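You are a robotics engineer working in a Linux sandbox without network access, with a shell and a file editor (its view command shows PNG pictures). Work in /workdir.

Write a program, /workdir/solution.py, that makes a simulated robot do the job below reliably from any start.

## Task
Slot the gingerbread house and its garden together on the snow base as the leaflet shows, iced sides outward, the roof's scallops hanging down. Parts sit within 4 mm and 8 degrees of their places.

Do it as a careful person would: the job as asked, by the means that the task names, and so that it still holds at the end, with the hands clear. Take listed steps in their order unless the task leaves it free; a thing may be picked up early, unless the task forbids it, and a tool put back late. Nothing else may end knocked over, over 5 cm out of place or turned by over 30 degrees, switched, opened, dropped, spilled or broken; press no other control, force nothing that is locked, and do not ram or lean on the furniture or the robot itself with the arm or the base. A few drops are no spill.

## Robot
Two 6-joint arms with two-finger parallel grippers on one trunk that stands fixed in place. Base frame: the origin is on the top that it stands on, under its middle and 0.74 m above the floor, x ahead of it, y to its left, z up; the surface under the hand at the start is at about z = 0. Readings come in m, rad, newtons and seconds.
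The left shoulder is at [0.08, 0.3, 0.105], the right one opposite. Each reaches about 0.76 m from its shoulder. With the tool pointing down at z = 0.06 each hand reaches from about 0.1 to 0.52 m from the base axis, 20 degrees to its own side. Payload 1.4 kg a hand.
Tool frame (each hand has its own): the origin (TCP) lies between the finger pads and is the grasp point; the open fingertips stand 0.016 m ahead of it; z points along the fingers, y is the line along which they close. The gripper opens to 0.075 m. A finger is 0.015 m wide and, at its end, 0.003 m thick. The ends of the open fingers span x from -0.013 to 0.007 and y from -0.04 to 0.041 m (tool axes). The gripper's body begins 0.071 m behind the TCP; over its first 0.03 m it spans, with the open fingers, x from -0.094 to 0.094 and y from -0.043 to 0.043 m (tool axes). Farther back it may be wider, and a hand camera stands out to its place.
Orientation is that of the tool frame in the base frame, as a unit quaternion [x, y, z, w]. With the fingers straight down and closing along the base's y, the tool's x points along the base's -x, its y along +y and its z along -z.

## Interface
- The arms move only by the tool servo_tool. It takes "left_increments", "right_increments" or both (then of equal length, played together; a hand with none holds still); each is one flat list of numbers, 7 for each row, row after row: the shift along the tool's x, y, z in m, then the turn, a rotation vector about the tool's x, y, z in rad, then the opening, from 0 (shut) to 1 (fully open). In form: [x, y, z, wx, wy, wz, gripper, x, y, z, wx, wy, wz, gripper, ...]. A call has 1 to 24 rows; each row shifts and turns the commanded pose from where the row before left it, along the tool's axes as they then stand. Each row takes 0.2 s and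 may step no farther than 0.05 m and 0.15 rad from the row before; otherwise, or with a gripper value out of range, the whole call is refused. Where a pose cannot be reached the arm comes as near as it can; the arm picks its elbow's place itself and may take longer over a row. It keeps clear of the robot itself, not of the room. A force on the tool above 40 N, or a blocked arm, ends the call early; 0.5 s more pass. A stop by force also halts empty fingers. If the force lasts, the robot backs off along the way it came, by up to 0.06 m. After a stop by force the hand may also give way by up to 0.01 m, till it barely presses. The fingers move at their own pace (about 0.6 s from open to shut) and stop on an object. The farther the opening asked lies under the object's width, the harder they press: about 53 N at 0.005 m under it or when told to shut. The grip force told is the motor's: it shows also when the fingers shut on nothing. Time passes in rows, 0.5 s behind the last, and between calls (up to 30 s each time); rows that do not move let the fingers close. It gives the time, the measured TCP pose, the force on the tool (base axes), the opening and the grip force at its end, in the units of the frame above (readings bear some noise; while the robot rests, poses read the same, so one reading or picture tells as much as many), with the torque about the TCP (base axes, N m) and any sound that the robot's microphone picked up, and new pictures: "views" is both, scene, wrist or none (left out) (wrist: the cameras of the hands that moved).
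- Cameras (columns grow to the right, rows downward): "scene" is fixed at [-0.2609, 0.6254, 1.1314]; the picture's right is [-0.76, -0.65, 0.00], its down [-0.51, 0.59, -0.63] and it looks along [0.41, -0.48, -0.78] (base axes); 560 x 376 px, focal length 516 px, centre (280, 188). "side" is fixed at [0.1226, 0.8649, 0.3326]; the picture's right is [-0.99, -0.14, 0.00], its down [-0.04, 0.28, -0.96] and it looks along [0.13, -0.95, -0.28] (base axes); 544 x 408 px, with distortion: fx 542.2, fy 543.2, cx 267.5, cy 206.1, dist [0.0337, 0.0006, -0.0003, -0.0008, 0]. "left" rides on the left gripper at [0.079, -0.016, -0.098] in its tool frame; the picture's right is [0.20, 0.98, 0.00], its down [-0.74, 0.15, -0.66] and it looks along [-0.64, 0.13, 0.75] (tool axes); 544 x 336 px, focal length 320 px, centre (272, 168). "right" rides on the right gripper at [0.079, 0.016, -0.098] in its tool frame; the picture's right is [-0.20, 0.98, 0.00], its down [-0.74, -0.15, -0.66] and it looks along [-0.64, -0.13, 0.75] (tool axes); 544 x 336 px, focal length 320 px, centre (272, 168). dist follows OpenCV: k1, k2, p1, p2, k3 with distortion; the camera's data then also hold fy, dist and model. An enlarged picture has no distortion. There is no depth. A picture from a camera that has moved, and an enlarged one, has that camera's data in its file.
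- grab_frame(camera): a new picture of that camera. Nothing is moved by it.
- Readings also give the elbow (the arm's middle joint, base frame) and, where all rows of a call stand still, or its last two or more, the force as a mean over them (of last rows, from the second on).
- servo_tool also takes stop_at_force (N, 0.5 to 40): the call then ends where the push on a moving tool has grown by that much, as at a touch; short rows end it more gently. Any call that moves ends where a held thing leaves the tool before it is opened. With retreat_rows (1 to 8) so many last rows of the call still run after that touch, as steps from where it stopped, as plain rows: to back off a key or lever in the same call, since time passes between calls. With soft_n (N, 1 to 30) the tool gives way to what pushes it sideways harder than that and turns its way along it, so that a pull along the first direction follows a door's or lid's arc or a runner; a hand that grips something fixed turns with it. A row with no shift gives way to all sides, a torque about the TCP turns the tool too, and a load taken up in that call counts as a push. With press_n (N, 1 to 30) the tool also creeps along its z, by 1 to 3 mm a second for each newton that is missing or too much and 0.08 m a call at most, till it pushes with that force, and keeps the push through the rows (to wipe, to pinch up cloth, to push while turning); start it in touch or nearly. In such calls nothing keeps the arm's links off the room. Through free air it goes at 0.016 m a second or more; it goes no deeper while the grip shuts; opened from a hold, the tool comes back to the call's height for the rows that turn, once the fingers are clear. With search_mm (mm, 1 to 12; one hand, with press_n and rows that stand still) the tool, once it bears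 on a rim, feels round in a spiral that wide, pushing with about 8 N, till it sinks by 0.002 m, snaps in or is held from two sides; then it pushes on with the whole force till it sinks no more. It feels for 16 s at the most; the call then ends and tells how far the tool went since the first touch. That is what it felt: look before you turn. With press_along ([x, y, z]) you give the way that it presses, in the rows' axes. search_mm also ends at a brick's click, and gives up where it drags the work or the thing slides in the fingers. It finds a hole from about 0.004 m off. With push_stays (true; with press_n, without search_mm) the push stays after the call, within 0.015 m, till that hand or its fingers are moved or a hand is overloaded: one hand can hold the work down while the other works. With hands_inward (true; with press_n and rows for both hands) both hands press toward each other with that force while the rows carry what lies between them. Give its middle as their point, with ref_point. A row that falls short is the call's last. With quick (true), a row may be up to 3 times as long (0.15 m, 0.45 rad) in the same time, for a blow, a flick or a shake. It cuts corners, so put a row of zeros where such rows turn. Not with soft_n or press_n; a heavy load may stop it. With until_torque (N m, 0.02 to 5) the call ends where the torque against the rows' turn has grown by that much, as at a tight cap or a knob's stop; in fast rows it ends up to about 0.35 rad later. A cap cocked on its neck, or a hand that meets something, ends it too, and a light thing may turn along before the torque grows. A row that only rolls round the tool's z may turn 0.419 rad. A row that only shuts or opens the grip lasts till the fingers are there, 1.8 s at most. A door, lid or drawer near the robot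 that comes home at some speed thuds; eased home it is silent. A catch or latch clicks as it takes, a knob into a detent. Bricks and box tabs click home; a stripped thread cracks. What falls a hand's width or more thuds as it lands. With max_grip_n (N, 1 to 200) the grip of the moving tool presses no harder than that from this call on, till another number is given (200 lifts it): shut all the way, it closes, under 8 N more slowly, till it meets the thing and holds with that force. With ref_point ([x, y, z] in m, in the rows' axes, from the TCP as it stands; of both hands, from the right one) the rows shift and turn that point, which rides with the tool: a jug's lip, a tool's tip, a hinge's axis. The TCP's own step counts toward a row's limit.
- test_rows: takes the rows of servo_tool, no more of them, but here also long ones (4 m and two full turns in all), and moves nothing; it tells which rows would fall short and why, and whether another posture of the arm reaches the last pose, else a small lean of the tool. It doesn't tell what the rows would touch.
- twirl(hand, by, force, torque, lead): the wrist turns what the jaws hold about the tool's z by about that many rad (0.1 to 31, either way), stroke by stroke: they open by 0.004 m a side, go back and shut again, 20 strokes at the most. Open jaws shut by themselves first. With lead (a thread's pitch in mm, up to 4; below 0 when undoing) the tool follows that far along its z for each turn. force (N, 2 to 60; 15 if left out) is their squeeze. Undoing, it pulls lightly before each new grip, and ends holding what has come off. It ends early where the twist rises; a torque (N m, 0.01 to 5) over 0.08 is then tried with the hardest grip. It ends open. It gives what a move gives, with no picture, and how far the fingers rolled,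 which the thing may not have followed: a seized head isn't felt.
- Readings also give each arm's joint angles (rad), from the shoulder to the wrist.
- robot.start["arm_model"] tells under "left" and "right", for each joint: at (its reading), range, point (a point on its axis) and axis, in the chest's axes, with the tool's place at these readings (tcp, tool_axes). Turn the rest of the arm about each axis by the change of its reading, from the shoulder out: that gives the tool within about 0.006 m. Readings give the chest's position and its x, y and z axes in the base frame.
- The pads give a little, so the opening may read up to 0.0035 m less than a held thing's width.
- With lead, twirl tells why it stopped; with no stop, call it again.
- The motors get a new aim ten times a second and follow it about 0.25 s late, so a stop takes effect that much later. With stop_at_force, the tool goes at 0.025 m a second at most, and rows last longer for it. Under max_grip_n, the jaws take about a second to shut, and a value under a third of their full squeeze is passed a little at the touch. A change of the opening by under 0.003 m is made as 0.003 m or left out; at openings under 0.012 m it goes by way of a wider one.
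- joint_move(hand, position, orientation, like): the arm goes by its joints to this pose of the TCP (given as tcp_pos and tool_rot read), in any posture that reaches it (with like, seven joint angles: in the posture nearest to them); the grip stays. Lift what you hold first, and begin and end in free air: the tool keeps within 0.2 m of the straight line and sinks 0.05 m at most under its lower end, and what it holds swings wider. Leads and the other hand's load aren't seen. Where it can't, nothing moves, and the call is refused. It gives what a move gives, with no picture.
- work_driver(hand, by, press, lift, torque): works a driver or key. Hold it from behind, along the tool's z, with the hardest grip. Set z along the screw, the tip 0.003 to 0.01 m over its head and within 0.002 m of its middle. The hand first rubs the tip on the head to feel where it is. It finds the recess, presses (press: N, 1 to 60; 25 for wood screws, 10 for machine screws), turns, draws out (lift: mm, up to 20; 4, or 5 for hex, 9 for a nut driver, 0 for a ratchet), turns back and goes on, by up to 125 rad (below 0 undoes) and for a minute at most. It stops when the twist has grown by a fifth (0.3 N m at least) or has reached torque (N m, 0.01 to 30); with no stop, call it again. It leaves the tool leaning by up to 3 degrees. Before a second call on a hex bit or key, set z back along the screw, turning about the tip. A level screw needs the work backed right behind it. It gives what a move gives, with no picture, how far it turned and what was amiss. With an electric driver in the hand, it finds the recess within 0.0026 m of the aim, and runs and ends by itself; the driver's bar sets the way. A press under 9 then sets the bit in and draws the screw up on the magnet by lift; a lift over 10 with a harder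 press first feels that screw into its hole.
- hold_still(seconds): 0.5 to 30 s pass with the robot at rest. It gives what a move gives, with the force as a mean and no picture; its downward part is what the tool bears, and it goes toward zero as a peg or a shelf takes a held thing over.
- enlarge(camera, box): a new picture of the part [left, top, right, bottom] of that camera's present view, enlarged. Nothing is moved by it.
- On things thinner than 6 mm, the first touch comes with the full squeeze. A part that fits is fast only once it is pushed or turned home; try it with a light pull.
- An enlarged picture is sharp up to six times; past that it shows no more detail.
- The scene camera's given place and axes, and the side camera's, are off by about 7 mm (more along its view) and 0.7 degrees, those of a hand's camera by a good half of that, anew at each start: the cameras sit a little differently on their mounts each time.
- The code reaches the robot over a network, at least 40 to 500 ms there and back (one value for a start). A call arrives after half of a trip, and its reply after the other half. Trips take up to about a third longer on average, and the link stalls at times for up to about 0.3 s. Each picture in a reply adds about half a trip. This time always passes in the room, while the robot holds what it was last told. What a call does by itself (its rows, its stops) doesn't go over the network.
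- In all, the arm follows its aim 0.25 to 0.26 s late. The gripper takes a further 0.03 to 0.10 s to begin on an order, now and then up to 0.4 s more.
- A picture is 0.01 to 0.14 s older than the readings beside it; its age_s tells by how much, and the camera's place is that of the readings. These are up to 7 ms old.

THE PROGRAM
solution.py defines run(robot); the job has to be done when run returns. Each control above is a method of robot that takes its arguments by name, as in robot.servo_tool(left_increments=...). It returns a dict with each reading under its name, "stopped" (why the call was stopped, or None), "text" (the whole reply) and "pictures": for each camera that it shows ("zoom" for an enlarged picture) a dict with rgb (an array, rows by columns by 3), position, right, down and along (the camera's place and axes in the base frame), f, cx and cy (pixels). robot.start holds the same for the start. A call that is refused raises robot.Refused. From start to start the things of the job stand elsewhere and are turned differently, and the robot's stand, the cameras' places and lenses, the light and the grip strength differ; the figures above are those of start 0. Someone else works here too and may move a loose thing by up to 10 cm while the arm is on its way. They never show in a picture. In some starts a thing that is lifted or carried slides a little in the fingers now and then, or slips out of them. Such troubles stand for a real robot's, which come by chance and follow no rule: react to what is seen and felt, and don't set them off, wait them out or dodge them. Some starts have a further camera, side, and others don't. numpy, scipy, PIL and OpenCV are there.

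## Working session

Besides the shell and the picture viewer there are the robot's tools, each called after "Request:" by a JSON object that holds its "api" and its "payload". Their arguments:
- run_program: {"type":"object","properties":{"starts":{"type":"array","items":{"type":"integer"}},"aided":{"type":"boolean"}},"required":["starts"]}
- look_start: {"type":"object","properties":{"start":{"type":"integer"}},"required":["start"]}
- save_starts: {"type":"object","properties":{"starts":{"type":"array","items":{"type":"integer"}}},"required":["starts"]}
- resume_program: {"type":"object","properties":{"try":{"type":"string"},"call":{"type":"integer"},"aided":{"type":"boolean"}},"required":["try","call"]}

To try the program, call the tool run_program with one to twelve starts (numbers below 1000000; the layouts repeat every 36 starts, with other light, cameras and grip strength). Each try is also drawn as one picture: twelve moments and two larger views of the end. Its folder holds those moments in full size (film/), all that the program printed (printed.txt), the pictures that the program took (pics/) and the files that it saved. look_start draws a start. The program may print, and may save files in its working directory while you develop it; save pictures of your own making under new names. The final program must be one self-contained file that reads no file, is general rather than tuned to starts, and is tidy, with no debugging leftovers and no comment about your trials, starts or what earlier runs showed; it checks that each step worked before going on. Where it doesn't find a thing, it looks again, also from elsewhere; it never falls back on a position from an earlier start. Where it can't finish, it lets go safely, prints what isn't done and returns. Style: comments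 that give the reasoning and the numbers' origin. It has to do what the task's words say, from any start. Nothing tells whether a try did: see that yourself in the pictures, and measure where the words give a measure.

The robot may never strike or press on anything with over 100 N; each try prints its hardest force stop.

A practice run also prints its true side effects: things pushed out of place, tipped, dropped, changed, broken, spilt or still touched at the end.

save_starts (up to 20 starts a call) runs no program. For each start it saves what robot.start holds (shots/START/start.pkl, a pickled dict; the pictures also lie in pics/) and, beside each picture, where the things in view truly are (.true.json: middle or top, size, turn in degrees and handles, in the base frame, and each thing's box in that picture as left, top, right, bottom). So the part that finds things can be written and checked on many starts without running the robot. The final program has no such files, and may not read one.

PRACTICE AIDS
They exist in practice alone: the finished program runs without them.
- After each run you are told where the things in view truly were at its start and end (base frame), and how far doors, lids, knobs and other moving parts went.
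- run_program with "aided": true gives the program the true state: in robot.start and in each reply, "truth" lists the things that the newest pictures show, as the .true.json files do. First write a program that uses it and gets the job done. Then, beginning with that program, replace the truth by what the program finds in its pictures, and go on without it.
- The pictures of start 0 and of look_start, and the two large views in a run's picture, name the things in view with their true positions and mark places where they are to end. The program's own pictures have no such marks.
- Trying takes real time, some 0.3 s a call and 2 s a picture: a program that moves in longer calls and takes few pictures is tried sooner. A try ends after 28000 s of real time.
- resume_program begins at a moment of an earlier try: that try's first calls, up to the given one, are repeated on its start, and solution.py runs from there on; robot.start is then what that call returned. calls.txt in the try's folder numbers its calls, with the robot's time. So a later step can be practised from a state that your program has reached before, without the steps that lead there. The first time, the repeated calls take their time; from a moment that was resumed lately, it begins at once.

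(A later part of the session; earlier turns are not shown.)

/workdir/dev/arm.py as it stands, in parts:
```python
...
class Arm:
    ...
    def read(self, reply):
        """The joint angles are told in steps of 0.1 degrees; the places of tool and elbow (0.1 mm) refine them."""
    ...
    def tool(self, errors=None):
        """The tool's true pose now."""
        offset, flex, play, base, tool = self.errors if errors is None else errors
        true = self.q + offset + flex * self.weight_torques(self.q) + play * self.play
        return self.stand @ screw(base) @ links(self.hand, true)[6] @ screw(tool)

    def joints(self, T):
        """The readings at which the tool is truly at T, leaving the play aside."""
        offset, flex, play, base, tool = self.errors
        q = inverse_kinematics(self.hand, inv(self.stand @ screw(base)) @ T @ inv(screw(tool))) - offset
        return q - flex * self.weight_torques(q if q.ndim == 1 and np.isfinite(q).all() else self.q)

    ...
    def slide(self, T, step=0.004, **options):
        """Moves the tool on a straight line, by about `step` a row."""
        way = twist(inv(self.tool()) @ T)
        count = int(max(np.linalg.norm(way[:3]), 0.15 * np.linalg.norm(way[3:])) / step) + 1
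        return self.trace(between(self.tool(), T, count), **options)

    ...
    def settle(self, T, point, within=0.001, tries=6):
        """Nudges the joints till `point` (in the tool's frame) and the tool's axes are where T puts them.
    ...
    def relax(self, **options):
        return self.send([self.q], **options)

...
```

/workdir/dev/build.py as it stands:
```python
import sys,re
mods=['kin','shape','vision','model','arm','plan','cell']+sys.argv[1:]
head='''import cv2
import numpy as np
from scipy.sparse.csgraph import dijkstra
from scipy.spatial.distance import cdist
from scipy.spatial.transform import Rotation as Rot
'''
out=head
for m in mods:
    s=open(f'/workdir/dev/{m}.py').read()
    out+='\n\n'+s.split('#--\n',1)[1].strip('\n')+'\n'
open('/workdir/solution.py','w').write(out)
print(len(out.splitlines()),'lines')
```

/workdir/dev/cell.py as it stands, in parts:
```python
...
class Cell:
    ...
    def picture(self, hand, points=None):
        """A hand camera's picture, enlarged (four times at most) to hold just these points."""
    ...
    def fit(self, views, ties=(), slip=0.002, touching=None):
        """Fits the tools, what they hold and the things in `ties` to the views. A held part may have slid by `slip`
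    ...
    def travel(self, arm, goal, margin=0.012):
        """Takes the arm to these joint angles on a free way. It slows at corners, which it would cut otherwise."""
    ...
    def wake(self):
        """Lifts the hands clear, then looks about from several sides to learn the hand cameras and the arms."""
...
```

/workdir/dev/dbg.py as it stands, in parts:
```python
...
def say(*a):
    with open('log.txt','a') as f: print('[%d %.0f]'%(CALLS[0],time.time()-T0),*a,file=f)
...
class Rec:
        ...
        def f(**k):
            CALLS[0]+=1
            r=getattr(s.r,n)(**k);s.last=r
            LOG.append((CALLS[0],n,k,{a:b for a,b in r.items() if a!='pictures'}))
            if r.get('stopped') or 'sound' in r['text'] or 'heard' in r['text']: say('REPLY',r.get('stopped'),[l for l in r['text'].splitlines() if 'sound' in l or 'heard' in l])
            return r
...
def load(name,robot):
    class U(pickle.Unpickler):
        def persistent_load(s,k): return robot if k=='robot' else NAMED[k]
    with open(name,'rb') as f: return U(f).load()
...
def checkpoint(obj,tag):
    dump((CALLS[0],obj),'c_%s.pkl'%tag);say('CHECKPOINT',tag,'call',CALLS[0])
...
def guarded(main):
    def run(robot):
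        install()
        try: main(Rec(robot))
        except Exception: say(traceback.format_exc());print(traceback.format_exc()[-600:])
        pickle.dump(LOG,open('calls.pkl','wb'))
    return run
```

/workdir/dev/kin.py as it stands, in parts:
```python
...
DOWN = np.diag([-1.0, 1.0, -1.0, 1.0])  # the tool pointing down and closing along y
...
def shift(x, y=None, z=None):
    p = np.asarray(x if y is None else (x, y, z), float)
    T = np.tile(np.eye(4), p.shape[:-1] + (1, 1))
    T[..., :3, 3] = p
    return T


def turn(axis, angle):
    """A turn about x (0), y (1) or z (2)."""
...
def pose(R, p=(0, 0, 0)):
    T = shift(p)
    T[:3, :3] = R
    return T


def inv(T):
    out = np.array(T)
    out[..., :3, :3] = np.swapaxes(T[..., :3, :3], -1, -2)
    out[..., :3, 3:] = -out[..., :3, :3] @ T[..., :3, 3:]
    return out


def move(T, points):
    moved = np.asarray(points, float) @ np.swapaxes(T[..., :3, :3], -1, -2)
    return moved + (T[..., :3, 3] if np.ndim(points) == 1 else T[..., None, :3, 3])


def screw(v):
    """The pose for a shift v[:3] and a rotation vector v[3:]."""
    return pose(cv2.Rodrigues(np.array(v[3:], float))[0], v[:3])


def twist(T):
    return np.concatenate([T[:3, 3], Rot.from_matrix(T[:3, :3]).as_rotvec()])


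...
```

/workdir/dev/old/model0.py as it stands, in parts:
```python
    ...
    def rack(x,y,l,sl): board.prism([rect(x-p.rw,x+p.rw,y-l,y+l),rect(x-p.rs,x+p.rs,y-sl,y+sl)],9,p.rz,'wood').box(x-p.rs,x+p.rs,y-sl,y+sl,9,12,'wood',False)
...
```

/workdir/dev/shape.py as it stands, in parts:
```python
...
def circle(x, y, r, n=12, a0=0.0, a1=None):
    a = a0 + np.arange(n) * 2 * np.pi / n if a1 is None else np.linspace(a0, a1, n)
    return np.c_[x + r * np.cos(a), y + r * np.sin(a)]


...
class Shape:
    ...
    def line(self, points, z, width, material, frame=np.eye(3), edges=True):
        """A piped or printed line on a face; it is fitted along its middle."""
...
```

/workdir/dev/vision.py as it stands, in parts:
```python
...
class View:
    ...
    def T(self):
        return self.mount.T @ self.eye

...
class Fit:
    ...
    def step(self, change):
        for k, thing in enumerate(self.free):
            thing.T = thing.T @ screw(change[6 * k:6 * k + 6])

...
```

View /tmp/a.png

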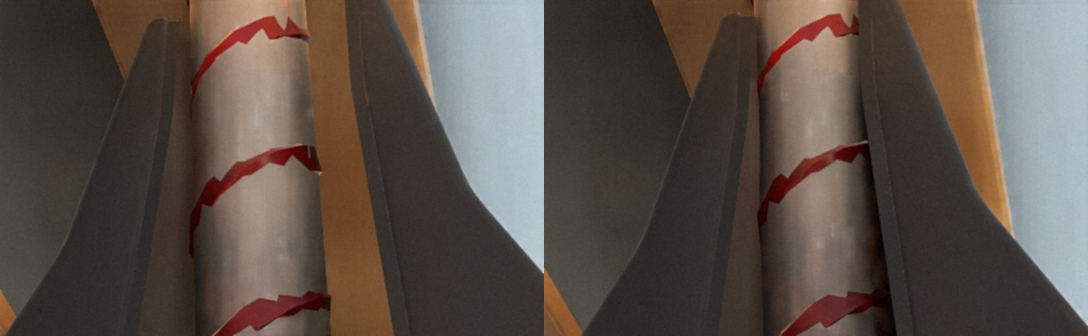

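```bash
cd /workdir; cat > dev/tc.py <<'EOF'
import pickle,cv2,numpy as np,sys
o=pickle.load(open(sys.argv[1],'rb'))
def edges(p):
    im=p['rgb'].astype(np.float32)[20:60].mean(0)
    return im
def gap(p):
    im=np.log(p['rgb'].astype(np.float32)+10)
    r=[]
    for row in range(30,70,4):
        l=cv2.GaussianBlur(im[row-1:row+2].mean(0)[None],(0,0),1.5)[0];red=l[:,0]-l[:,2]
        d=np.diff(red)
        a=np.argmin(d[100:215])+100;b=np.argmax(d[340:450])+340
        r.append(b-a)
    return np.mean(r)
for w0,w,lim,o0,o1,o2,dt,ps in o:
    g=np.array([gap(p) for p in ps]);print(w0,w,lim,o0,o1,o2,np.round((g-g[-1])/11.6+o2*1e3,1))
EOF
python3 dev/tc.py runs/025_start0/tc.pkl
```

```text
14 9.2 200 0.014 0.0094 0.0095 [12.8  9.5 13.7 10.5  9.5 13.7 10.5  9.5 12.2 10.6  9.6 11.2 11.9  9.8
  9.5]
14 9.2 200 0.0139 0.0088 0.0097 [13.6 14.  10.7  9.7 13.3 10.8  9.8  9.7 10.7 10.4  9.7 13.9 10.7  9.7
  9.7]
14 8 200 0.0139 0.0094 0.0094 [12.9  9.4  9.4  9.4  9.4  9.4  9.4  9.4  9.4  9.4  9.4  9.4  9.4  9.4
  9.4]
14 8 200 0.0142 0.0088 0.0088 [12.5  8.8  8.8  8.8  8.8  8.8  8.8  8.8  8.8  8.8  8.8  8.8  8.8  8.8
  8.8]
14 0 5 0.0139 0.0088 0.0088 [12.7  8.8  8.8  8.8  8.8  8.8  8.8  8.8  8.8  8.8  8.8  8.8  8.8  8.8
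  8.8]
14 0 5 0.0139 0.0088 0.0088 [12.7  8.8  8.8  8.8  8.8  8.8  8.8  8.8  8.8  8.8  8.8  8.8  8.8  8.8
  8.8]
40 0 5 0.04 0.0088 0.0088 [7.6 8.8 8.8 8.8 8.8 8.8 8.8 8.8 8.8 8.8 8.8 8.8 8.8 8.8 8.8]
40 0 5 0.04 0.0094 0.0094 [5.3 9.4 9.4 9.4 9.4 9.4 9.4 9.4 9.4 9.4 9.4 9.4 9.4 9.4 9.4]
75 0 5 0.0751 0.0094 0.0094 [5.6 9.4 9.4 9.4 9.4 9.4 9.4 9.4 9.4 9.4 9.4 9.4 9.4 9.4 9.4]
14 9.5 5 0.0144 0.0104 0.0104 [13.2 10.4 10.4 10.4 10.4 10.4 10.4 10.4 10.4 10.4 10.4 10.4 10.4 10.4
 10.4]
14 9.5 5 0.0144 0.0104 0.0104 [13.9 10.4 10.4 10.4 10.4 10.4 10.4 10.4 10.4 10.4 10.4 10.4 10.4 10.4
 10.4]
40 0 10 0.0403 0.0088 0.0088 [5.9 8.8 8.8 8.8 8.8 8.8 8.8 8.8 8.8 8.8 8.8 8.8 8.8 8.8 8.8]
```

```bash
cd /workdir
cat > dev/x.py <<'EOF'
from dbg import *
#--
def main(robot):
    sg=[1]
    def g(*ws,mv=False,**k):
        rows=[]
        for w in ws:
            sg[0]*=-1;rows+=[0,0,.0003*sg[0]*mv,0,0,0,w/75]
        t=robot.last['t'] if robot.last else 0
        r=robot.servo_tool(right_increments=rows,left_increments=rows,**k)
        return '%.1f,%.1f(%.1f)'%(r['left_opening']*1e3,r['right_opening']*1e3,r['t']-t)
    say('ladder')
    for k in range(8): say(*[g(w) for w in (21.5,18.5,15.5,12.5,9.5,6.5)],g(6.5))
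    say('ladder moving')
    for k in range(8): say(*[g(w,w,mv=True) for w in (15.5,12.5,9.5,6.5)],g(6.5))
    say('raise')
    for k in range(12): say(g(12.5),g(9.5),g(6.5,7.4,7.4,mv=True),g(7.4))
    say('limit ladder')
    for k in range(8): say(g(15.5,max_grip_n=200),g(12.5,max_grip_n=5),g(9.5),g(6.5),g(6.5))
    say('slow ramp')
    for k in range(8): say(g(15.5,max_grip_n=200),g(*np.linspace(15,6.5,18),mv=True),g(6.5))
run=guarded(main)
EOF
cd dev; python3 build.py dbg x
```

```text
1339 lines
```

Request:
{"api": "run_program", "payload": {"starts": [0]}}

```text
start 0: the program ran to its end; ended at 281 s after 208 calls; force stops 0; side effects: none; picture: runs/026_start0/film.png
truly, at the start (base frame, m): gingerbread side wall middle [0.24, 0.25, 0.047], turned -90.0 degrees; gingerbread side wall middle [0.31, 0.25, 0.047], turned -90.0 degrees; gingerbread door gable middle [0.4, -0.2, 0.071], turned -90.0 degrees; gingerbread window gable middle [0.475, -0.2, 0.071], turned -90.0 degrees; gingerbread roof panel middle [0.39, 0.25, 0.045], turned -90.0 degrees; gingerbread roof panel middle [0.465, 0.25, 0.045], turned -90.0 degrees; gingerbread ridge strip middle [0.3, 0.392, 0.026], turned -90.0 degrees; gingerbread chimney middle [0.29, -0.421, 0.01], turned -2.0 degrees; gumdrop middle [0.371, -0.233, 0.02], turned -55.0 degrees; peppermint stick middle [0.385, -0.345, 0.042], turned -90.0 degrees; gingerbread fence middle [0.24, -0.155, 0.03], turned -90.0 degrees; gumdrop middle [0.486, -0.354, 0.02], turned -74.0 degrees; peppermint stick middle [0.455, -0.345, 0.042], turned -90.0 degrees; gingerbread fence middle [0.24, -0.245, 0.03], turned -90.0 degrees; gingerbread fir tree middle [0.32, -0.155, 0.05], turned -90.0 degrees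; gingerbread man middle [0.32, -0.24, 0.047], turned -90.0 degrees
truly, at the end (base frame, m): gingerbread side wall middle [0.24, 0.25, 0.047], turned -90.0 degrees; gingerbread side wall middle [0.31, 0.25, 0.047], turned -90.0 degrees; gingerbread door gable middle [0.4, -0.2, 0.071], turned -90.0 degrees; gingerbread window gable middle [0.475, -0.2, 0.071], turned -90.0 degrees; gingerbread roof panel middle [0.39, 0.25, 0.045], turned -90.0 degrees; gingerbread roof panel middle [0.465, 0.25, 0.045], turned -90.0 degrees; gingerbread ridge strip middle [0.3, 0.392, 0.026], turned -90.0 degrees; gingerbread chimney middle [0.29, -0.421, 0.01], turned -2.0 degrees; gumdrop middle [0.371, -0.233, 0.02], turned -55.0 degrees; peppermint stick middle [0.385, -0.345, 0.042], turned -90.0 degrees; gingerbread fence middle [0.24, -0.155, 0.03], turned -90.0 degrees; gumdrop middle [0.486, -0.354, 0.02], turned -74.0 degrees; peppermint stick middle [0.455, -0.345, 0.042], turned -90.0 degrees; gingerbread fence middle [0.24, -0.245, 0.03], turned -90.0 degrees; gingerbread fir tree middle [0.32, -0.155, 0.05], turned -90.0 degrees; gingerbread man middle [0.32, -0.24, 0.047], turned -90.0 degrees
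```

```bash
cd /workdir; cat runs/026_start0/log.txt
```

```text
[0 0] ladder
[7 5] 21.2,21.2(1.2) 18.4,18.4(1.4) 15.3,15.3(1.4) 12.2,12.2(1.4) 10.1,8.5(1.3) 6.8,6.8(1.4) 6.8,6.8(0.9)
[14 10] 22.0,21.8(1.1) 18.9,18.7(1.4) 15.8,15.8(1.4) 13.0,12.8(1.4) 9.7,9.5(1.3) 7.4,6.5(1.4) 7.4,6.5(0.8)
[21 15] 21.4,21.4(1.2) 18.4,18.5(0.9) 15.5,15.5(1.4) 12.4,12.4(1.3) 8.6,9.2(1.4) 7.4,6.1(1.3) 7.4,6.1(0.9)
[28 20] 21.2,21.2(1.0) 18.4,18.2(1.5) 15.3,15.1(1.3) 12.2,12.2(0.9) 10.3,10.1(1.3) 6.5,5.9(1.3) 6.5,5.9(0.9)
[35 25] 21.4,22.0(1.1) 18.5,18.9(1.3) 15.5,15.8(0.9) 12.4,13.0(1.4) 9.0,9.9(1.4) 5.9,6.3(1.3) 5.9,6.3(0.8)
[42 30] 22.0,21.2(1.1) 18.9,18.4(0.9) 15.8,15.3(1.4) 13.0,12.2(0.9) 9.7,9.2(1.4) 7.6,6.1(1.3) 7.6,6.1(0.9)
[49 34] 21.4,21.2(1.0) 18.5,18.2(0.9) 15.5,15.1(1.4) 12.4,12.2(1.4) 9.0,10.3(1.3) 5.9,6.1(1.3) 5.9,6.1(0.9)
[56 39] 22.0,21.2(1.1) 18.9,18.2(1.4) 15.8,15.1(1.4) 13.0,12.2(1.4) 9.9,8.8(1.4) 5.8,7.2(1.4) 5.8,7.2(0.8)
[56 39] ladder moving
[61 43] 15.7,15.1(1.3) 12.8,12.2(1.1) 9.4,9.7(1.6) 6.3,6.3(1.5) 6.3,6.3(0.9)
[66 47] 15.3,15.3(1.3) 12.2,12.2(1.1) 8.6,10.3(1.5) 5.9,7.0(1.6) 5.9,7.0(0.8)
[71 51] 15.8,14.9(1.3) 13.0,12.1(1.1) 9.7,9.4(1.6) 5.9,6.8(1.6) 5.9,6.8(0.9)
[76 56] 14.9,15.8(1.2) 12.1,13.0(1.3) 9.9,9.7(1.5) 7.2,7.0(1.6) 7.2,7.0(0.8)
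[81 60] 15.1,15.1(1.1) 12.2,12.1(1.1) 10.1,10.1(1.7) 6.8,6.8(1.6) 6.8,6.8(0.8)
[86 64] 15.8,15.8(1.3) 13.0,12.8(1.1) 9.7,9.5(1.0) 7.0,6.5(1.6) 7.0,6.5(0.9)
[91 68] 15.1,15.5(1.1) 12.1,12.4(1.1) 8.8,8.8(1.1) 5.6,7.4(1.6) 5.6,7.4(0.9)
[96 71] 15.7,15.3(1.2) 12.6,12.2(1.1) 9.4,10.1(1.5) 7.0,6.8(1.6) 7.0,6.8(0.9)
[96 71] raise
[100 74] 12.1,12.8(1.0) 10.1,9.7(1.3) 8.3,7.4(1.9) 8.3,7.4(0.8)
[104 77] 12.2,12.2(0.9) 10.1,10.3(1.4) 6.1,7.7(1.7) 6.1,7.7(0.9)
[108 80] 12.1,12.8(1.1) 10.1,9.4(1.3) 7.7,6.7(1.8) 7.7,6.7(0.8)
[112 82] 12.8,12.6(0.9) 9.7,9.2(1.4) 7.9,6.5(1.7) 7.9,6.5(0.8)
[116 85] 13.0,12.4(1.1) 10.1,8.8(0.9) 7.2,7.2(1.7) 7.2,7.2(0.9)
[120 88] 12.2,12.2(1.0) 9.7,9.7(1.4) 7.7,7.6(1.9) 7.7,7.6(0.9)
[124 91] 12.8,12.4(0.9) 9.4,8.8(1.4) 6.7,7.7(1.8) 6.7,7.7(0.9)
[128 93] 12.6,12.8(1.1) 9.2,9.7(0.9) 6.5,7.4(1.9) 6.5,7.4(0.8)
[132 96] 12.4,12.4(1.1) 9.0,8.6(1.4) 7.9,7.6(1.9) 7.9,7.6(0.9)
[136 99] 13.0,12.4(1.1) 9.9,9.0(1.4) 7.7,7.9(1.8) 7.7,7.9(0.9)
[140 102] 12.8,13.0(1.1) 9.4,10.1(1.4) 6.8,7.9(1.9) 6.8,7.9(1.0)
[144 104] 12.8,13.0(0.9) 9.5,9.7(0.9) 7.7,7.4(1.7) 7.7,7.4(0.9)
[144 104] limit ladder
[149 108] 15.8,15.3(1.0) 11.9,11.3(1.4) 12.6,9.4(1.4) 7.2,6.5(1.5) 7.2,6.5(0.9)
[154 111] 15.1,15.5(1.1) 11.2,12.4(1.4) 8.8,8.6(1.4) 5.6,7.0(1.3) 5.6,7.0(0.9)
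[159 114] 15.7,16.0(1.1) 12.6,12.1(1.3) 9.2,7.9(1.5) 6.7,7.9(1.4) 6.7,7.9(0.8)
[164 118] 15.7,15.8(1.1) 11.7,11.9(1.4) 7.4,7.7(1.0) 7.4,7.7(1.3) 7.4,7.7(0.9)
[169 121] 15.3,15.8(1.1) 11.3,11.9(0.9) 9.2,9.2(1.4) 5.8,6.8(1.1) 5.8,6.8(0.9)
[174 124] 15.7,15.8(1.1) 12.8,11.9(1.4) 9.4,7.7(0.9) 7.4,6.5(1.4) 7.4,6.5(0.9)
[179 128] 15.5,15.5(1.0) 11.3,12.4(1.5) 9.5,8.8(1.4) 7.2,6.1(1.3) 7.2,6.1(0.9)
[184 131] 15.1,15.1(1.3) 11.2,11.2(1.4) 8.8,10.3(1.4) 6.1,6.8(1.4) 6.1,6.8(0.9)
[184 131] slow ramp
[187 136] 15.1,15.8(1.3) 8.3,7.7(4.9) 8.3,7.7(0.9)
[190 140] 15.1,15.8(1.0) 6.8,8.3(5.1) 6.8,8.3(0.9)
[193 144] 15.8,15.1(0.9) 7.0,7.6(5.1) 7.0,7.6(0.9)
[196 148] 16.0,15.7(1.1) 7.7,7.7(5.1) 7.7,7.7(0.8)
[199 152] 15.7,15.8(1.2) 8.3,7.9(5.0) 8.3,7.9(1.0)
[202 156] 15.1,15.8(1.0) 8.3,7.0(5.3) 8.3,7.0(0.9)
[205 161] 15.3,15.1(1.1) 6.7,6.7(5.1) 6.7,6.7(0.9)
[208 164] 15.7,15.7(1.1) 6.8,6.1(5.1) 6.8,6.1(0.8)
```

```bash
cd /workdir; cat > dev/x.py <<'EOF'
from dbg import *
#--
def main(robot):
    cell=Cell(robot);cell.wake();L,R=cell.arms['left'],cell.arms['right']
    rng=np.random.default_rng(1)
    def g(A,*ws,**k):
        A.grip=ws[-1]/75;h=A.hand;t=robot.last.get('t',0)
        r=robot.servo_tool(**{h+'_increments':sum([[0,0,0,0,0,0,w/75] for w in ws],[])},**k)
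        A.read(r)
        if r['stopped']: A.command=A.measured
        return round(r[h+'_opening']*1e3,1),r[h+'_finger_force'],'crash' in r['text'],round(r['t']-t,1)
    def go(A,part,G,op):
        g(A,op,max_grip_n=200)
        cell.travel(A,A.joints(part.T@G@shift(0,0,-.05)),.015)
        cell.fit([cell.picture(A.hand)]);A.slide(part.T@G@shift(0,0,-.035));cell.fit([cell.picture(A.hand)])
        A.slide(part.T@G);say(part.name,'miss',A.settle(part.T@G,np.zeros(3))*1e3);A.relax()
    def leave(A):
        g(A,14,max_grip_n=200);A.slide(A.tool()@shift(0,0,-.04))
    P=cell.parts
    G=shift(0,0,.056)@turn(2,-np.pi/2)@turn(1,.25)@DOWN@shift(0,0,-.007)
    go(L,P[0],G,16);checkpoint(cell,'a')
    out=[]
    for k in range(30):
        g(L,14);a=g(L,7.0);out.append('%.1f/%.1f'%a[:2])
        if a[2]: break
    say('still',*out);leave(L)
    go(L,P[1],G,16)
    for d in range(4,24,1):
        L.slide(shift(d/1e3,0,0)@P[1].T@G);say('push',d,twist(inv(P[1].T@G)@L.tool())*1e3,L.force,robot.last.get('heard'))
        if robot.last.get('heard'): break
        if d%4==0: cv2.imwrite('p%d.jpg'%d,cell.picture('left').rgb[:,:,::-1])
    L.slide(P[1].T@G);leave(L)
    g(L,0.5);T=P[2].T@shift(0,0,.066+.016+.006)@turn(2,-np.pi/2)@turn(1,.1)@DOWN
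    cell.travel(L,L.joints(T@shift(0,0,-.02)));cell.fit([cell.picture('left')]);L.slide(T);L.settle(T,np.zeros(3))
    for f in (5,10,15,20,25,30):
        r=robot.servo_tool(left_increments=[0,0,0,0,0,0,0]*10,press_n=f);L.read(r)
        say('press',f,twist(inv(T)@L.tool())*1e3,L.force,r.get('heard'))
        if r.get('heard'): break
run=guarded(main)
EOF
cd dev; python3 build.py dbg x
```

```text
1356 lines
```

Request:
{"api": "run_program", "payload": {"starts": [4]}}

```text
start 4: the program ran to its end; ended at 155 s after 131 calls; force stops 0; side effects: gb board is still touched; gb roof0 is still touched; picture: runs/027_start4/film.png
truly, at the start (base frame, m): gingerbread side wall middle [0.24, 0.25, 0.047], turned -90.0 degrees; gingerbread side wall middle [0.31, 0.25, 0.047], turned -90.0 degrees; gingerbread door gable middle [0.4, -0.2, 0.071], turned -90.0 degrees; gingerbread window gable middle [0.475, -0.2, 0.071], turned -90.0 degrees; gingerbread roof panel middle [0.39, 0.25, 0.045], turned -90.0 degrees; gingerbread roof panel middle [0.465, 0.25, 0.045], turned -90.0 degrees; gingerbread ridge strip middle [0.3, 0.392, 0.026], turned -90.0 degrees; gingerbread chimney middle [0.276, -0.197, 0.027], turned 73.0 degrees; gumdrop middle [0.372, -0.219, 0.02], turned -154.0 degrees; peppermint stick middle [0.385, -0.345, 0.042], turned -90.0 degrees; gingerbread fence middle [0.24, -0.155, 0.03], turned -90.0 degrees; gumdrop middle [0.291, -0.29, 0.02], turned -116.0 degrees; peppermint stick middle [0.455, -0.345, 0.042], turned -90.0 degrees; gingerbread fence middle [0.24, -0.245, 0.03], turned -90.0 degrees; gingerbread fir tree middle [0.32, -0.155, 0.05], turned -90.0 degrees; gingerbread man middle [0.32, -0.24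, 0.047], turned -90.0 degrees
truly, at the end (base frame, m): gingerbread side wall middle [0.24, 0.25, 0.047], turned -90.0 degrees; gingerbread side wall middle [0.31, 0.25, 0.047], turned -90.0 degrees; gingerbread door gable middle [0.4, -0.2, 0.071], turned -90.0 degrees; gingerbread window gable middle [0.475, -0.2, 0.071], turned -90.0 degrees; gingerbread roof panel middle [0.385, 0.251, 0.046], turned -90.0 degrees; gingerbread roof panel middle [0.465, 0.25, 0.045], turned -90.0 degrees; gingerbread ridge strip middle [0.3, 0.392, 0.026], turned -90.0 degrees; gingerbread chimney middle [0.276, -0.197, 0.027], turned 73.0 degrees; gumdrop middle [0.372, -0.219, 0.02], turned -154.0 degrees; peppermint stick middle [0.385, -0.345, 0.042], turned -90.0 degrees; gingerbread fence middle [0.24, -0.155, 0.03], turned -90.0 degrees; gumdrop middle [0.291, -0.29, 0.02], turned -117.0 degrees; peppermint stick middle [0.455, -0.345, 0.042], turned -90.0 degrees; gingerbread fence middle [0.24, -0.245, 0.03], turned -90.0 degrees; gingerbread fir tree middle [0.32, -0.155, 0.05], turned -90.0 degrees; gingerbread man middle [0.32, -0.24, 0.047], turned -90.0 degrees
```

```bash
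cd /workdir; cat runs/027_start4/log.txt
```

```text
[4 7] fit 1 0.1s | left f320 277 0.84 d[  1.2   3.8  -1.5  37.5   9.6 -53.6]
[8 12] fit 2 0.1s | right f320 139 0.76 d[ -5.5   3.9  -9.4 -10.3 -53.6  31.5]
[11 18] fit 3 0.2s | left f320 477 0.84 d[ 2.4 -0.2  2.4 -4.8 19.8 -5.6]
[13 20] fit 4 0.1s | left f320 476 0.80 d[-0.1  0.6 -0.  -1.9  1.3 -1.4]
[18 25] wall miss [0.2 0.  0.2 0.2 1.5 0.1]
[19 26] CHECKPOINT a call 19
[79 121] still 7.3/0.0 6.8/1.8 7.9/0.0 7.7/0.0 7.7/0.0 7.3/0.0 6.8/3.0 7.7/0.1 7.7/0.1 7.5/0.1 7.0/0.9 7.9/0.0 7.9/0.0 7.7/0.0 7.5/0.1 7.0/0.1 6.8/4.4 7.7/0.1 7.5/0.0 7.0/0.6 6.8/3.8 7.7/0.0 7.5/0.0 7.0/0.2 6.8/5.0 7.7/0.0 7.5/0.1 7.0/0.0 6.8/4.4 7.7/0.2
[84 128] fit 5 0.1s | left f320 482 0.83 d[-0.3 -0.1  0.1  0.5  0.1 -0.9]
[86 130] fit 6 0.1s | left f320 477 0.85 d[-0.1 -0.2  0.5  1.   0.4 -0.9]
[90 134] wall miss [ 0.2  0.3 -0.2 -1.2 -0.4 -0.9]
[92 136] push 4 [-0.   5.3  0.1 -1.3 -1.6 -1.2] [-2.9  1.4 -0.6] None
[94 138] push 5 [ 0.1  5.1 -0.4  2.1  0.6  2.7] [-3.   2.4 -0.8] None
[95 139] push 6 [-0.6  6.4 -0.2  0.4 -0.9  0.7] [-3.3  1.1 -0.6] None
[96 141] push 7 [-0.3  8.   0.4 -2.2 -3.3 -3.5] [-3.5  0.5 -1.6] None
[97 142] push 8 [-0.2  8.1 -0.1  0.5 -0.7  0.1] [-2.7  1.6 -1.5] None
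[99 144] push 9 [-0.4  9.4  0.4  2.2  0.6  2. ] [-3.1  0.  -1. ] None
[100 145] push 10 [-0.1 11.7  0.2 -6.  -4.2  3.5] [-0.8 -0.8 -1.6] None
[101 146] push 11 [-0.2 11.2 -0.4 -1.3 -2.6 -0.1] [-3.1  2.1 -0.8] None
[102 147] push 12 [ 0.3 10.9 -0.   4.6  2.1  1.4] [-2.7  1.3 -0.8] None
[104 149] push 13 [-0.  12.5  0.6  2.3  0.5  1.4] [-4.2  1.2 -1.2] None
[105 151] push 14 [ 0.1 13.1  0.8  3.8  1.5  0.2] [-5.6  0.9 -0.7] None
[106 153] push 15 [ 0.3 13.3  0.7  5.7  1.3  0.1] [-4.   0.7 -0.5] None
[107 154] push 16 [ 0.5 13.7  0.8  8.1  1.7 -1.2] [-6.  -0.6 -0.2] None
[109 157] push 17 [ 0.5 13.9  0.8  9.7 -0.  -0.8] [-6.   0.5 -1.2] None
[110 160] push 18 [ 0.2 14.2  0.8 15.8  2.4  0.7] [-5.3  0.2  0.5] None
[111 162] push 19 [ 0.6 14.3  0.9 18.6  0.2 -0.3] [-5.9  0.4 -0.5] None
[112 164] push 20 [ 0.5 14.2  0.7 22.6  1.4  0.5] [-5.5  1.3  0.3] None
[114 167] push 21 [ 1.1 14.7  1.  25.5  3.3 -0.7] [-6.2 -0.1  0.1] None
[115 169] push 22 [ 1.  14.8  1.  29.1  4.4  0. ] [-5.9  0.6 -0.3] None
[116 172] push 23 [ 0.8 14.9  0.8 29.9  3.7  0.6] [-5.   0.4 -0.3] None
[122 189] fit 7 0.1s | left f320 490 0.72 d[ 0.6 -0.6 -0.6  0.4  0.6 -0.4]
[126 196] press 5 [ -1.    6.    6.1 -27.9  -1.8  -2.6] [ 2.4 -0.7  6.6] None
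[127 201] press 10 [ -1.3  13.2   7.4 -62.1   0.4  -5. ] [ 1.9 -2.3 10.7] None
[128 206] press 15 [ -1.1  16.    9.  -89.3  -3.5  -7.3] [ 0.9 -3.8 14.6] None
[129 211] press 20 [  -0.8   18.2   10.4 -109.    -3.1   -5.2] [ 0.  -4.5 20.2] None
[130 216] press 25 [  -0.3   24.2   13.8 -148.7    1.5   -2.2] [-3.3 -3.5 21.1] None
[131 222] press 30 [ -1.3  22.2  76.6 -90.2 -12.7 -14.5] [ 1.1 -4.6 21.8] None
```

```bash
cd /workdir/dev; cat > /tmp/an.py <<'EOF'
import pickle,sys
sys.path.insert(0,'/workdir/dev')
from kin import *
for run in sys.argv[1:]:
    L=[c for c in pickle.load(open(f'/workdir/runs/{run}/calls.pkl','rb')) if c[1]=='servo_tool']
    series=[];last=None
    for i,c in enumerate(L):
        inc=c[2].get('left_increments')
        if not inc or inc[-1]*75>7.5 or inc[-1]==0: continue
        P=lambda r: pose(Rot.from_quat(r['left_tool_rot']).as_matrix(),r['left_tcp_pos'])
        T=P(L[i-1][3]);T2=P(c[3])
        if last is None or abs(T[0,3]-last)>.02: series.append([])
        last=T[0,3];series[-1].append((T,T2,inc[-1]*75,c[3],L[i-1][3]))
    for s in series:
        ref=np.median([twist(inv(s[0][0])@t[0]) for t in s],0);T0=s[0][0]@screw(ref)
        print(run,'asked',round(s[0][2],1))
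        for T,T2,w,r,p in s:
            d=twist(inv(T0)@T);foot=move(inv(T0)@T,np.array([0,0,.055]))[1]
            print('   y %.1f foot %.1f yaw %.0f moved %.1f via %.1f > %.1f/%.1f dt %.1f %s'%(d[1]*1e3,foot*1e3,d[5]*1e3,twist(inv(T)@T2)[1]*1e3,p['left_opening']*1e3,r['left_opening']*1e3,r['left_finger_force'],r['t']-p['t'],r.get('heard') or ''))
EOF
python3 /tmp/an.py 024_start4 023_start4 024_start11
```

```text
024_start4 asked 7.1
   y 1.0 foot 2.1 yaw -2 moved -0.1 via 10.8 > 7.5/0.1 dt 1.4 
   y 1.0 foot 0.8 yaw 1 moved 0.0 via 10.3 > 7.0/1.5 dt 1.3 
   y -0.4 foot -0.6 yaw -6 moved 0.1 via 9.9 > 7.3/1.8 dt 1.4 
   y -0.7 foot -0.5 yaw 10 moved 0.4 via 10.3 > 7.0/2.2 dt 1.4 
   y 0.3 foot 1.5 yaw -1 moved -0.0 via 10.1 > 6.8/3.2 dt 1.4 
   y -0.5 foot -1.8 yaw 1 moved 2.3 via 9.9 > 7.9/0.1 dt 1.4 crash
024_start4 asked 6.9
   y -1.0 foot -1.2 yaw -2 moved 0.4 via 9.9 > 6.8/4.3 dt 1.3 
   y -0.8 foot -0.8 yaw 0 moved 0.2 via 9.9 > 7.0/2.4 dt 1.4 
   y -0.4 foot -0.3 yaw 0 moved 0.2 via 10.1 > 6.8/3.7 dt 1.1 
   y -0.0 foot 0.0 yaw -4 moved -0.1 via 9.9 > 7.7/0.2 dt 1.1 
   y 0.7 foot 1.1 yaw 5 moved -0.1 via 9.5 > 7.0/1.1 dt 1.4 
   y 0.5 foot 0.4 yaw 2 moved 0.2 via 10.1 > 6.8/4.1 dt 1.4 
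   y 2.9 foot 2.9 yaw -11 moved -1.4 via 9.9 > 5.9/0.1 dt 1.7 crash
024_start4 asked 6.7
   y 0.5 foot 0.5 yaw -6 moved 0.5 via 9.9 > 6.8/4.8 dt 1.4 
   y -0.5 foot -0.5 yaw 6 moved 1.6 via 9.9 > 5.9/0.0 dt 1.4 crash
024_start4 asked 6.9
   y 1.4 foot 1.8 yaw -5 moved -0.4 via 14.1 > 6.8/5.1 dt 1.2 
   y -1.4 foot -1.8 yaw 5 moved 2.6 via 13.9 > 6.4/35.7 dt 0.9 crash
023_start4 asked 7.2
   y 0.1 foot 0.7 yaw 3 moved -0.0 via 11.7 > 7.3/0.7 dt 1.0 
   y -0.1 foot -0.7 yaw -3 moved 0.0 via 8.6 > 6.6/0.1 dt 1.1 crash
023_start4 asked 7.2
   y 0.9 foot 0.6 yaw -4 moved -0.0 via 11.7 > 7.5/0.2 dt 1.0 
   y 0.5 foot 1.0 yaw 16 moved -0.2 via 11.4 > 7.0/2.6 dt 0.9 
   y -0.9 foot -0.5 yaw 11 moved 1.4 via 12.1 > 11.9/0.6 dt 1.3 
   y -0.2 foot -1.7 yaw 10 moved 1.5 via 10.6 > 6.8/8.3 dt 0.9 
   y -1.0 foot -0.9 yaw -2 moved 1.1 via 10.8 > 6.8/6.5 dt 1.3 
   y 0.2 foot 0.1 yaw 2 moved 0.5 via 10.8 > 6.8/6.4 dt 1.4 
   y 2.3 foot 2.8 yaw -5 moved -0.4 via 10.8 > 6.8/6.3 dt 1.3 
   y -0.4 foot -0.6 yaw -5 moved 1.4 via 11.9 > 7.9/0.0 dt 1.5 crash
024_start11 asked 7.1
   y 1.1 foot 2.2 yaw 11 moved 0.0 via 10.6 > 7.1/1.2 dt 1.0 
   y 1.7 foot 1.4 yaw 12 moved 0.0 via 10.2 > 6.9/3.2 dt 1.3 
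   y -0.3 foot -0.6 yaw 4 moved -0.1 via 9.9 > 7.7/0.0 dt 1.0 
   y -0.5 foot -0.3 yaw 19 moved 0.0 via 10.6 > 7.4/1.6 dt 1.3 
   y -0.5 foot 0.5 yaw 8 moved 0.0 via 10.4 > 7.7/0.1 dt 1.0 
   y -0.1 foot -1.3 yaw 8 moved 0.5 via 10.6 > 7.1/3.0 dt 1.0 
   y -1.2 foot -1.1 yaw 0 moved 0.7 via 10.1 > 7.0/3.8 dt 1.0 
   y -0.2 foot -0.3 yaw -2 moved -0.1 via 9.9 > 7.6/0.1 dt 1.3 
   y 3.1 foot 3.7 yaw -3 moved -0.1 via 10.6 > 7.3/1.9 dt 1.2 
   y 0.0 foot 0.0 yaw -1 moved 0.3 via 10.4 > 6.9/3.3 dt 1.3 
   y 1.6 foot 2.3 yaw -2 moved -0.2 via 9.8 > 7.0/2.7 dt 1.3 
   y 2.3 foot 2.2 yaw -3 moved 0.1 via 9.9 > 7.7/0.1 dt 1.3 
   y 3.4 foot 3.4 yaw -17 moved -1.9 via 10.6 > 8.0/0.0 dt 1.4 crash
024_start11 asked 6.9
   y -0.3 foot -0.5 yaw -0 moved -0.1 via 9.9 > 7.1/0.2 dt 1.0 
   y 0.5 foot 0.7 yaw 1 moved -0.0 via 10.1 > 6.9/3.6 dt 1.2 
   y 0.0 foot 0.0 yaw -10 moved -0.1 via 9.8 > 7.0/2.7 dt 1.3 
   y -0.2 foot -0.4 yaw -0 moved -0.0 via 9.9 > 7.7/0.1 dt 1.0 
   y 0.7 foot 0.8 yaw -7 moved 0.0 via 9.5 > 7.1/0.4 dt 5.6 
   y -0.9 foot -1.1 yaw 7 moved 0.2 via 10.1 > 6.9/4.2 dt 1.3 
   y -0.1 foot -0.1 yaw 9 moved 0.0 via 9.8 > 7.6/0.1 dt 1.0 
   y -1.3 foot -1.4 yaw -4 moved 0.0 via 10.6 > 7.3/0.9 dt 1.3 
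   y 0.0 foot 0.1 yaw 5 moved 0.1 via 10.4 > 7.0/1.6 dt 1.4 
   y 0.8 foot 1.2 yaw -5 moved -0.0 via 9.9 > 7.0/1.2 dt 1.0 
   y -0.6 foot -1.0 yaw 0 moved -0.0 via 9.9 > 7.1/1.5 dt 1.3 
   y 0.6 foot 0.4 yaw -3 moved -0.1 via 10.1 > 7.1/0.0 dt 1.3 
   y 0.4 foot 0.8 yaw 10 moved -0.1 via 10.2 > 6.9/2.9 dt 1.2 
   y 1.1 foot 1.4 yaw -2 moved 0.1 via 9.8 > 7.6/0.1 dt 1.4 
   y -0.0 foot -0.3 yaw 1 moved 0.1 via 9.2 > 6.9/1.9 dt 1.0 
   y -0.0 foot -0.0 yaw -1 moved 0.2 via 9.9 > 7.6/0.0 dt 1.3 
   y 1.4 foot 1.8 yaw 7 moved -0.1 via 10.5 > 7.8/0.0 dt 1.3 
   y 0.3 foot -0.2 yaw -4 moved -0.1 via 9.8 > 7.6/0.1 dt 1.3 
   y -0.8 foot -0.8 yaw 11 moved 0.1 via 10.6 > 6.9/4.3 dt 1.3 
   y -1.9 foot -1.3 yaw 5 moved 1.3 via 9.9 > 2.8/6.1 dt 1.1 crash
024_start11 asked 6.7
   y 0.1 foot -0.2 yaw 4 moved -0.3 via 9.9 > 6.9/5.6 dt 1.0 
   y 0.0 foot -0.4 yaw -0 moved 0.1 via 9.7 > 6.9/2.4 dt 1.3 
   y -0.3 foot -0.3 yaw 0 moved -0.2 via 9.9 > 6.9/6.0 dt 1.0 
   y 0.1 foot 0.2 yaw 6 moved 0.0 via 9.7 > 7.4/0.0 dt 1.3 
   y 0.4 foot 0.4 yaw 7 moved -0.3 via 10.4 > 7.0/1.1 dt 1.3 
   y -0.3 foot -0.3 yaw -7 moved -0.1 via 9.9 > 7.0/0.8 dt 5.6 
   y -0.6 foot -0.8 yaw -5 moved 0.8 via 9.9 > 6.0/0.1 dt 1.5 crash
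```

```bash
cd /workdir/dev; python3 -c "
import pickle
L=[c for c in pickle.load(open('/workdir/runs/027_start4/calls.pkl','rb')) if 19<c[0]<80]
print(' '.join('%.1f:%.1f/%.1f'%(c[3]['t'],c[3]['left_opening']*1e3,c[3]['left_finger_force'])+('\n' if i%8==7 else '') for i,c in enumerate(L)))
"
```

```text
27.3:15.6/0.1 28.2:7.3/0.0 29.3:14.3/0.1 30.4:6.8/1.8 31.5:13.9/0.0 32.6:7.9/0.0 33.5:13.9/0.1 34.6:7.7/0.0
 35.6:13.9/0.1 36.7:7.7/0.0 37.7:13.6/0.0 38.8:7.3/0.0 39.9:14.3/0.0 40.9:6.8/3.0 42.0:13.9/0.0 42.9:7.7/0.1
 44.0:13.9/0.1 45.0:7.7/0.1 46.1:13.6/0.0 47.0:7.5/0.1 48.1:14.3/0.1 49.1:7.0/0.9 50.2:14.1/0.0 51.3:7.9/0.0
 52.4:13.9/0.1 53.4:7.9/0.0 54.3:13.9/0.0 55.4:7.7/0.0 56.5:13.9/0.1 57.5:7.5/0.1 58.6:14.5/0.0 59.5:7.0/0.1
 60.5:14.1/0.0 61.6:6.8/4.4 62.5:13.9/0.0 63.6:7.7/0.1 64.6:13.6/0.0 65.7:7.5/0.0 66.7:14.5/0.0 67.8:7.0/0.6
 68.7:14.1/0.0 69.8:6.8/3.8 70.8:13.9/0.0 71.9:7.7/0.0 72.8:13.6/0.1 73.7:7.5/0.0 74.8:14.5/0.1 75.8:7.0/0.2
 76.7:14.1/0.1 77.8:6.8/5.0 79.1:13.9/0.0 80.2:7.7/0.0 81.2:13.6/0.0 82.3:7.5/0.1 83.4:14.5/0.0 84.6:7.0/0.0
 85.5:14.1/0.0 86.4:6.8/4.4 87.5:13.9/0.1 88.5:7.7/0.2
```

```bash
cd /workdir
cat > dev/x.py <<'EOF'
from dbg import *
#--
def main(robot):
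    rng=np.random.default_rng(3)
    def g(a,b):
        r=robot.servo_tool(right_increments=[0]*6+[b/75],left_increments=[0]*6+[a/75])
        return r['left_opening']*1e3,r['right_opening']*1e3,r['t']
    out=[]
    for k in range(130):
        for w in (rng.uniform(9.5,18,2),rng.uniform(6,7.6,2)):
            w=w.round(2);out.append([*w,*g(*w)])
    np.save('g.npy',out)
run=guarded(main)
EOF
cd dev; python3 build.py dbg x
```

```text
1330 lines
```

Request:
{"api": "run_program", "payload": {"starts": [4]}}

```text
start 4: the program ran to its end; ended at 287 s after 260 calls; force stops 0; side effects: none; picture: runs/028_start4/film.png
truly, at the start (base frame, m): gingerbread side wall middle [0.24, 0.25, 0.047], turned -90.0 degrees; gingerbread side wall middle [0.31, 0.25, 0.047], turned -90.0 degrees; gingerbread door gable middle [0.4, -0.2, 0.071], turned -90.0 degrees; gingerbread window gable middle [0.475, -0.2, 0.071], turned -90.0 degrees; gingerbread roof panel middle [0.39, 0.25, 0.045], turned -90.0 degrees; gingerbread roof panel middle [0.465, 0.25, 0.045], turned -90.0 degrees; gingerbread ridge strip middle [0.3, 0.392, 0.026], turned -90.0 degrees; gingerbread chimney middle [0.276, -0.197, 0.027], turned 73.0 degrees; gumdrop middle [0.372, -0.219, 0.02], turned -154.0 degrees; peppermint stick middle [0.385, -0.345, 0.042], turned -90.0 degrees; gingerbread fence middle [0.24, -0.155, 0.03], turned -90.0 degrees; gumdrop middle [0.291, -0.29, 0.02], turned -116.0 degrees; peppermint stick middle [0.455, -0.345, 0.042], turned -90.0 degrees; gingerbread fence middle [0.24, -0.245, 0.03], turned -90.0 degrees; gingerbread fir tree middle [0.32, -0.155, 0.05], turned -90.0 degrees; gingerbread man middle [0.32, -0.24, 0.047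], turned -90.0 degrees
truly, at the end (base frame, m): gingerbread side wall middle [0.24, 0.25, 0.047], turned -90.0 degrees; gingerbread side wall middle [0.31, 0.25, 0.047], turned -90.0 degrees; gingerbread door gable middle [0.4, -0.2, 0.071], turned -90.0 degrees; gingerbread window gable middle [0.475, -0.2, 0.071], turned -90.0 degrees; gingerbread roof panel middle [0.39, 0.25, 0.045], turned -90.0 degrees; gingerbread roof panel middle [0.465, 0.25, 0.045], turned -90.0 degrees; gingerbread ridge strip middle [0.3, 0.392, 0.026], turned -90.0 degrees; gingerbread chimney middle [0.276, -0.197, 0.027], turned 73.0 degrees; gumdrop middle [0.372, -0.219, 0.02], turned -154.0 degrees; peppermint stick middle [0.385, -0.345, 0.042], turned -90.0 degrees; gingerbread fence middle [0.24, -0.155, 0.03], turned -90.0 degrees; gumdrop middle [0.291, -0.29, 0.02], turned -116.0 degrees; peppermint stick middle [0.455, -0.345, 0.042], turned -90.0 degrees; gingerbread fence middle [0.24, -0.245, 0.03], turned -90.0 degrees; gingerbread fir tree middle [0.32, -0.155, 0.05], turned -90.0 degrees; gingerbread man middle [0.32, -0.24, 0.047], turned -90.0 degrees
```

```bash
cd /workdir; cat > /tmp/pl.py <<'EOF'
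import numpy as np,cv2
def plot(series,xr,yr,size=(700,520),step=(1,1)):
    im=np.full((size[1],size[0],3),255,np.uint8)
    f=lambda x,y:(int((x-xr[0])/(xr[1]-xr[0])*size[0]),int((yr[1]-y)/(yr[1]-yr[0])*size[1]))
    for x in np.arange(np.ceil(xr[0]),xr[1],step[0]): cv2.line(im,f(x,yr[0]),f(x,yr[1]),(220,220,220));cv2.putText(im,'%g'%x,f(x,yr[0]+.01*(yr[1]-yr[0])),0,.4,(0,0,0))
    for y in np.arange(np.ceil(yr[0]),yr[1],step[1]): cv2.line(im,f(xr[0],y),f(xr[1],y),(220,220,220));cv2.putText(im,'%g'%y,f(xr[0],y),0,.4,(0,0,0))
    for (X,Y),c in zip(series,[(255,0,0),(0,0,255),(0,150,0),(0,150,200),(150,0,150)]):
        for x,y in zip(X,Y): cv2.circle(im,f(x,y),2,c,-1)
    return im
EOF
python3 -c "
import sys;sys.path.insert(0,'/tmp')
from pl import *
g=np.load('runs/028_start4/g.npy');u,d=g[0::2],g[1::2]
a=plot([(u[:,2+h]-d[:,h],u[:,2+h]-d[:,2+h]) for h in (0,1)],(1,13),(1,13))
b=plot([(u[1:,h]-d[:-1,2+h],u[1:,2+h]-d[:-1,2+h]) for h in (0,1)],(1,13),(1,13))
cv2.imwrite('/tmp/a.png',np.hstack([a,b]))"
```

```text
(no output)
```

View /tmp/a.png

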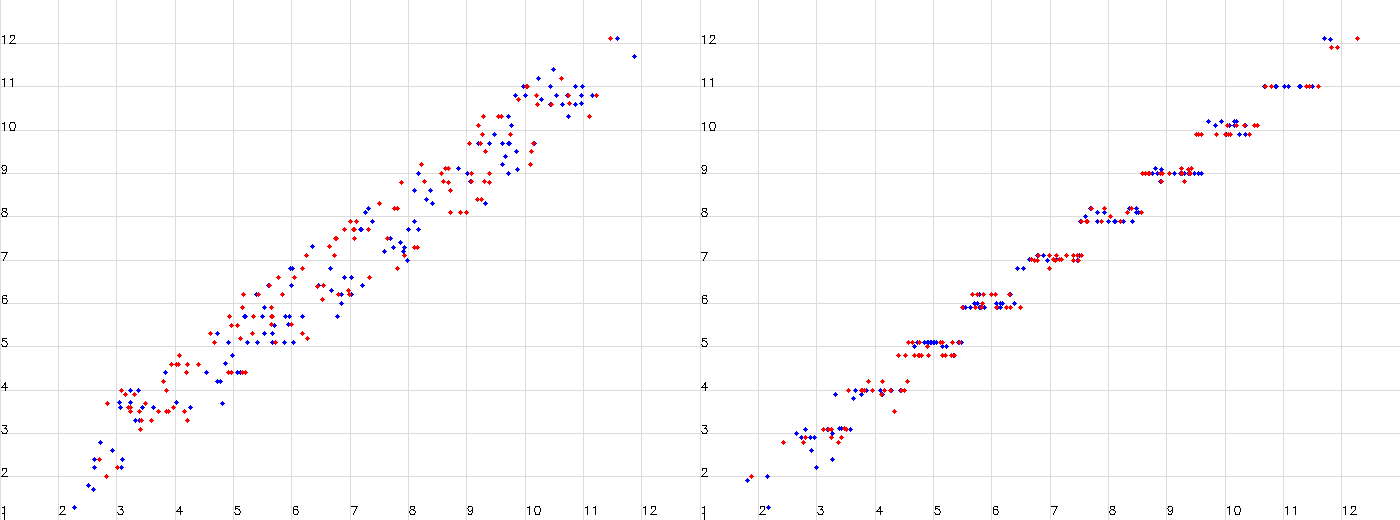

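```bash
cd /workdir; python3 -c "
import sys;sys.path.insert(0,'/tmp')
from pl import *
g=np.load('runs/028_start4/g.npy');u,d=g[0::2],g[1::2]
x0=u[:,2:4].ravel();w=d[:,:2].ravel();x1=d[:,2:4].ravel()
a=plot([(x0[m],x1[m]) for m in [(w>=lo)&(w<lo+.4) for lo in (6,6.4,6.8,7.2)]],(8.5,19),(4.5,9))
b=plot([((x0-w)[m],(x1-w)[m]) for m in [(w>=lo)&(w<lo+.4) for lo in (6,6.4,6.8,7.2)]],(1,13),(-2,2))
cv2.imwrite('/tmp/a.png',np.hstack([a,b]))"
```

```text
(no output)
```

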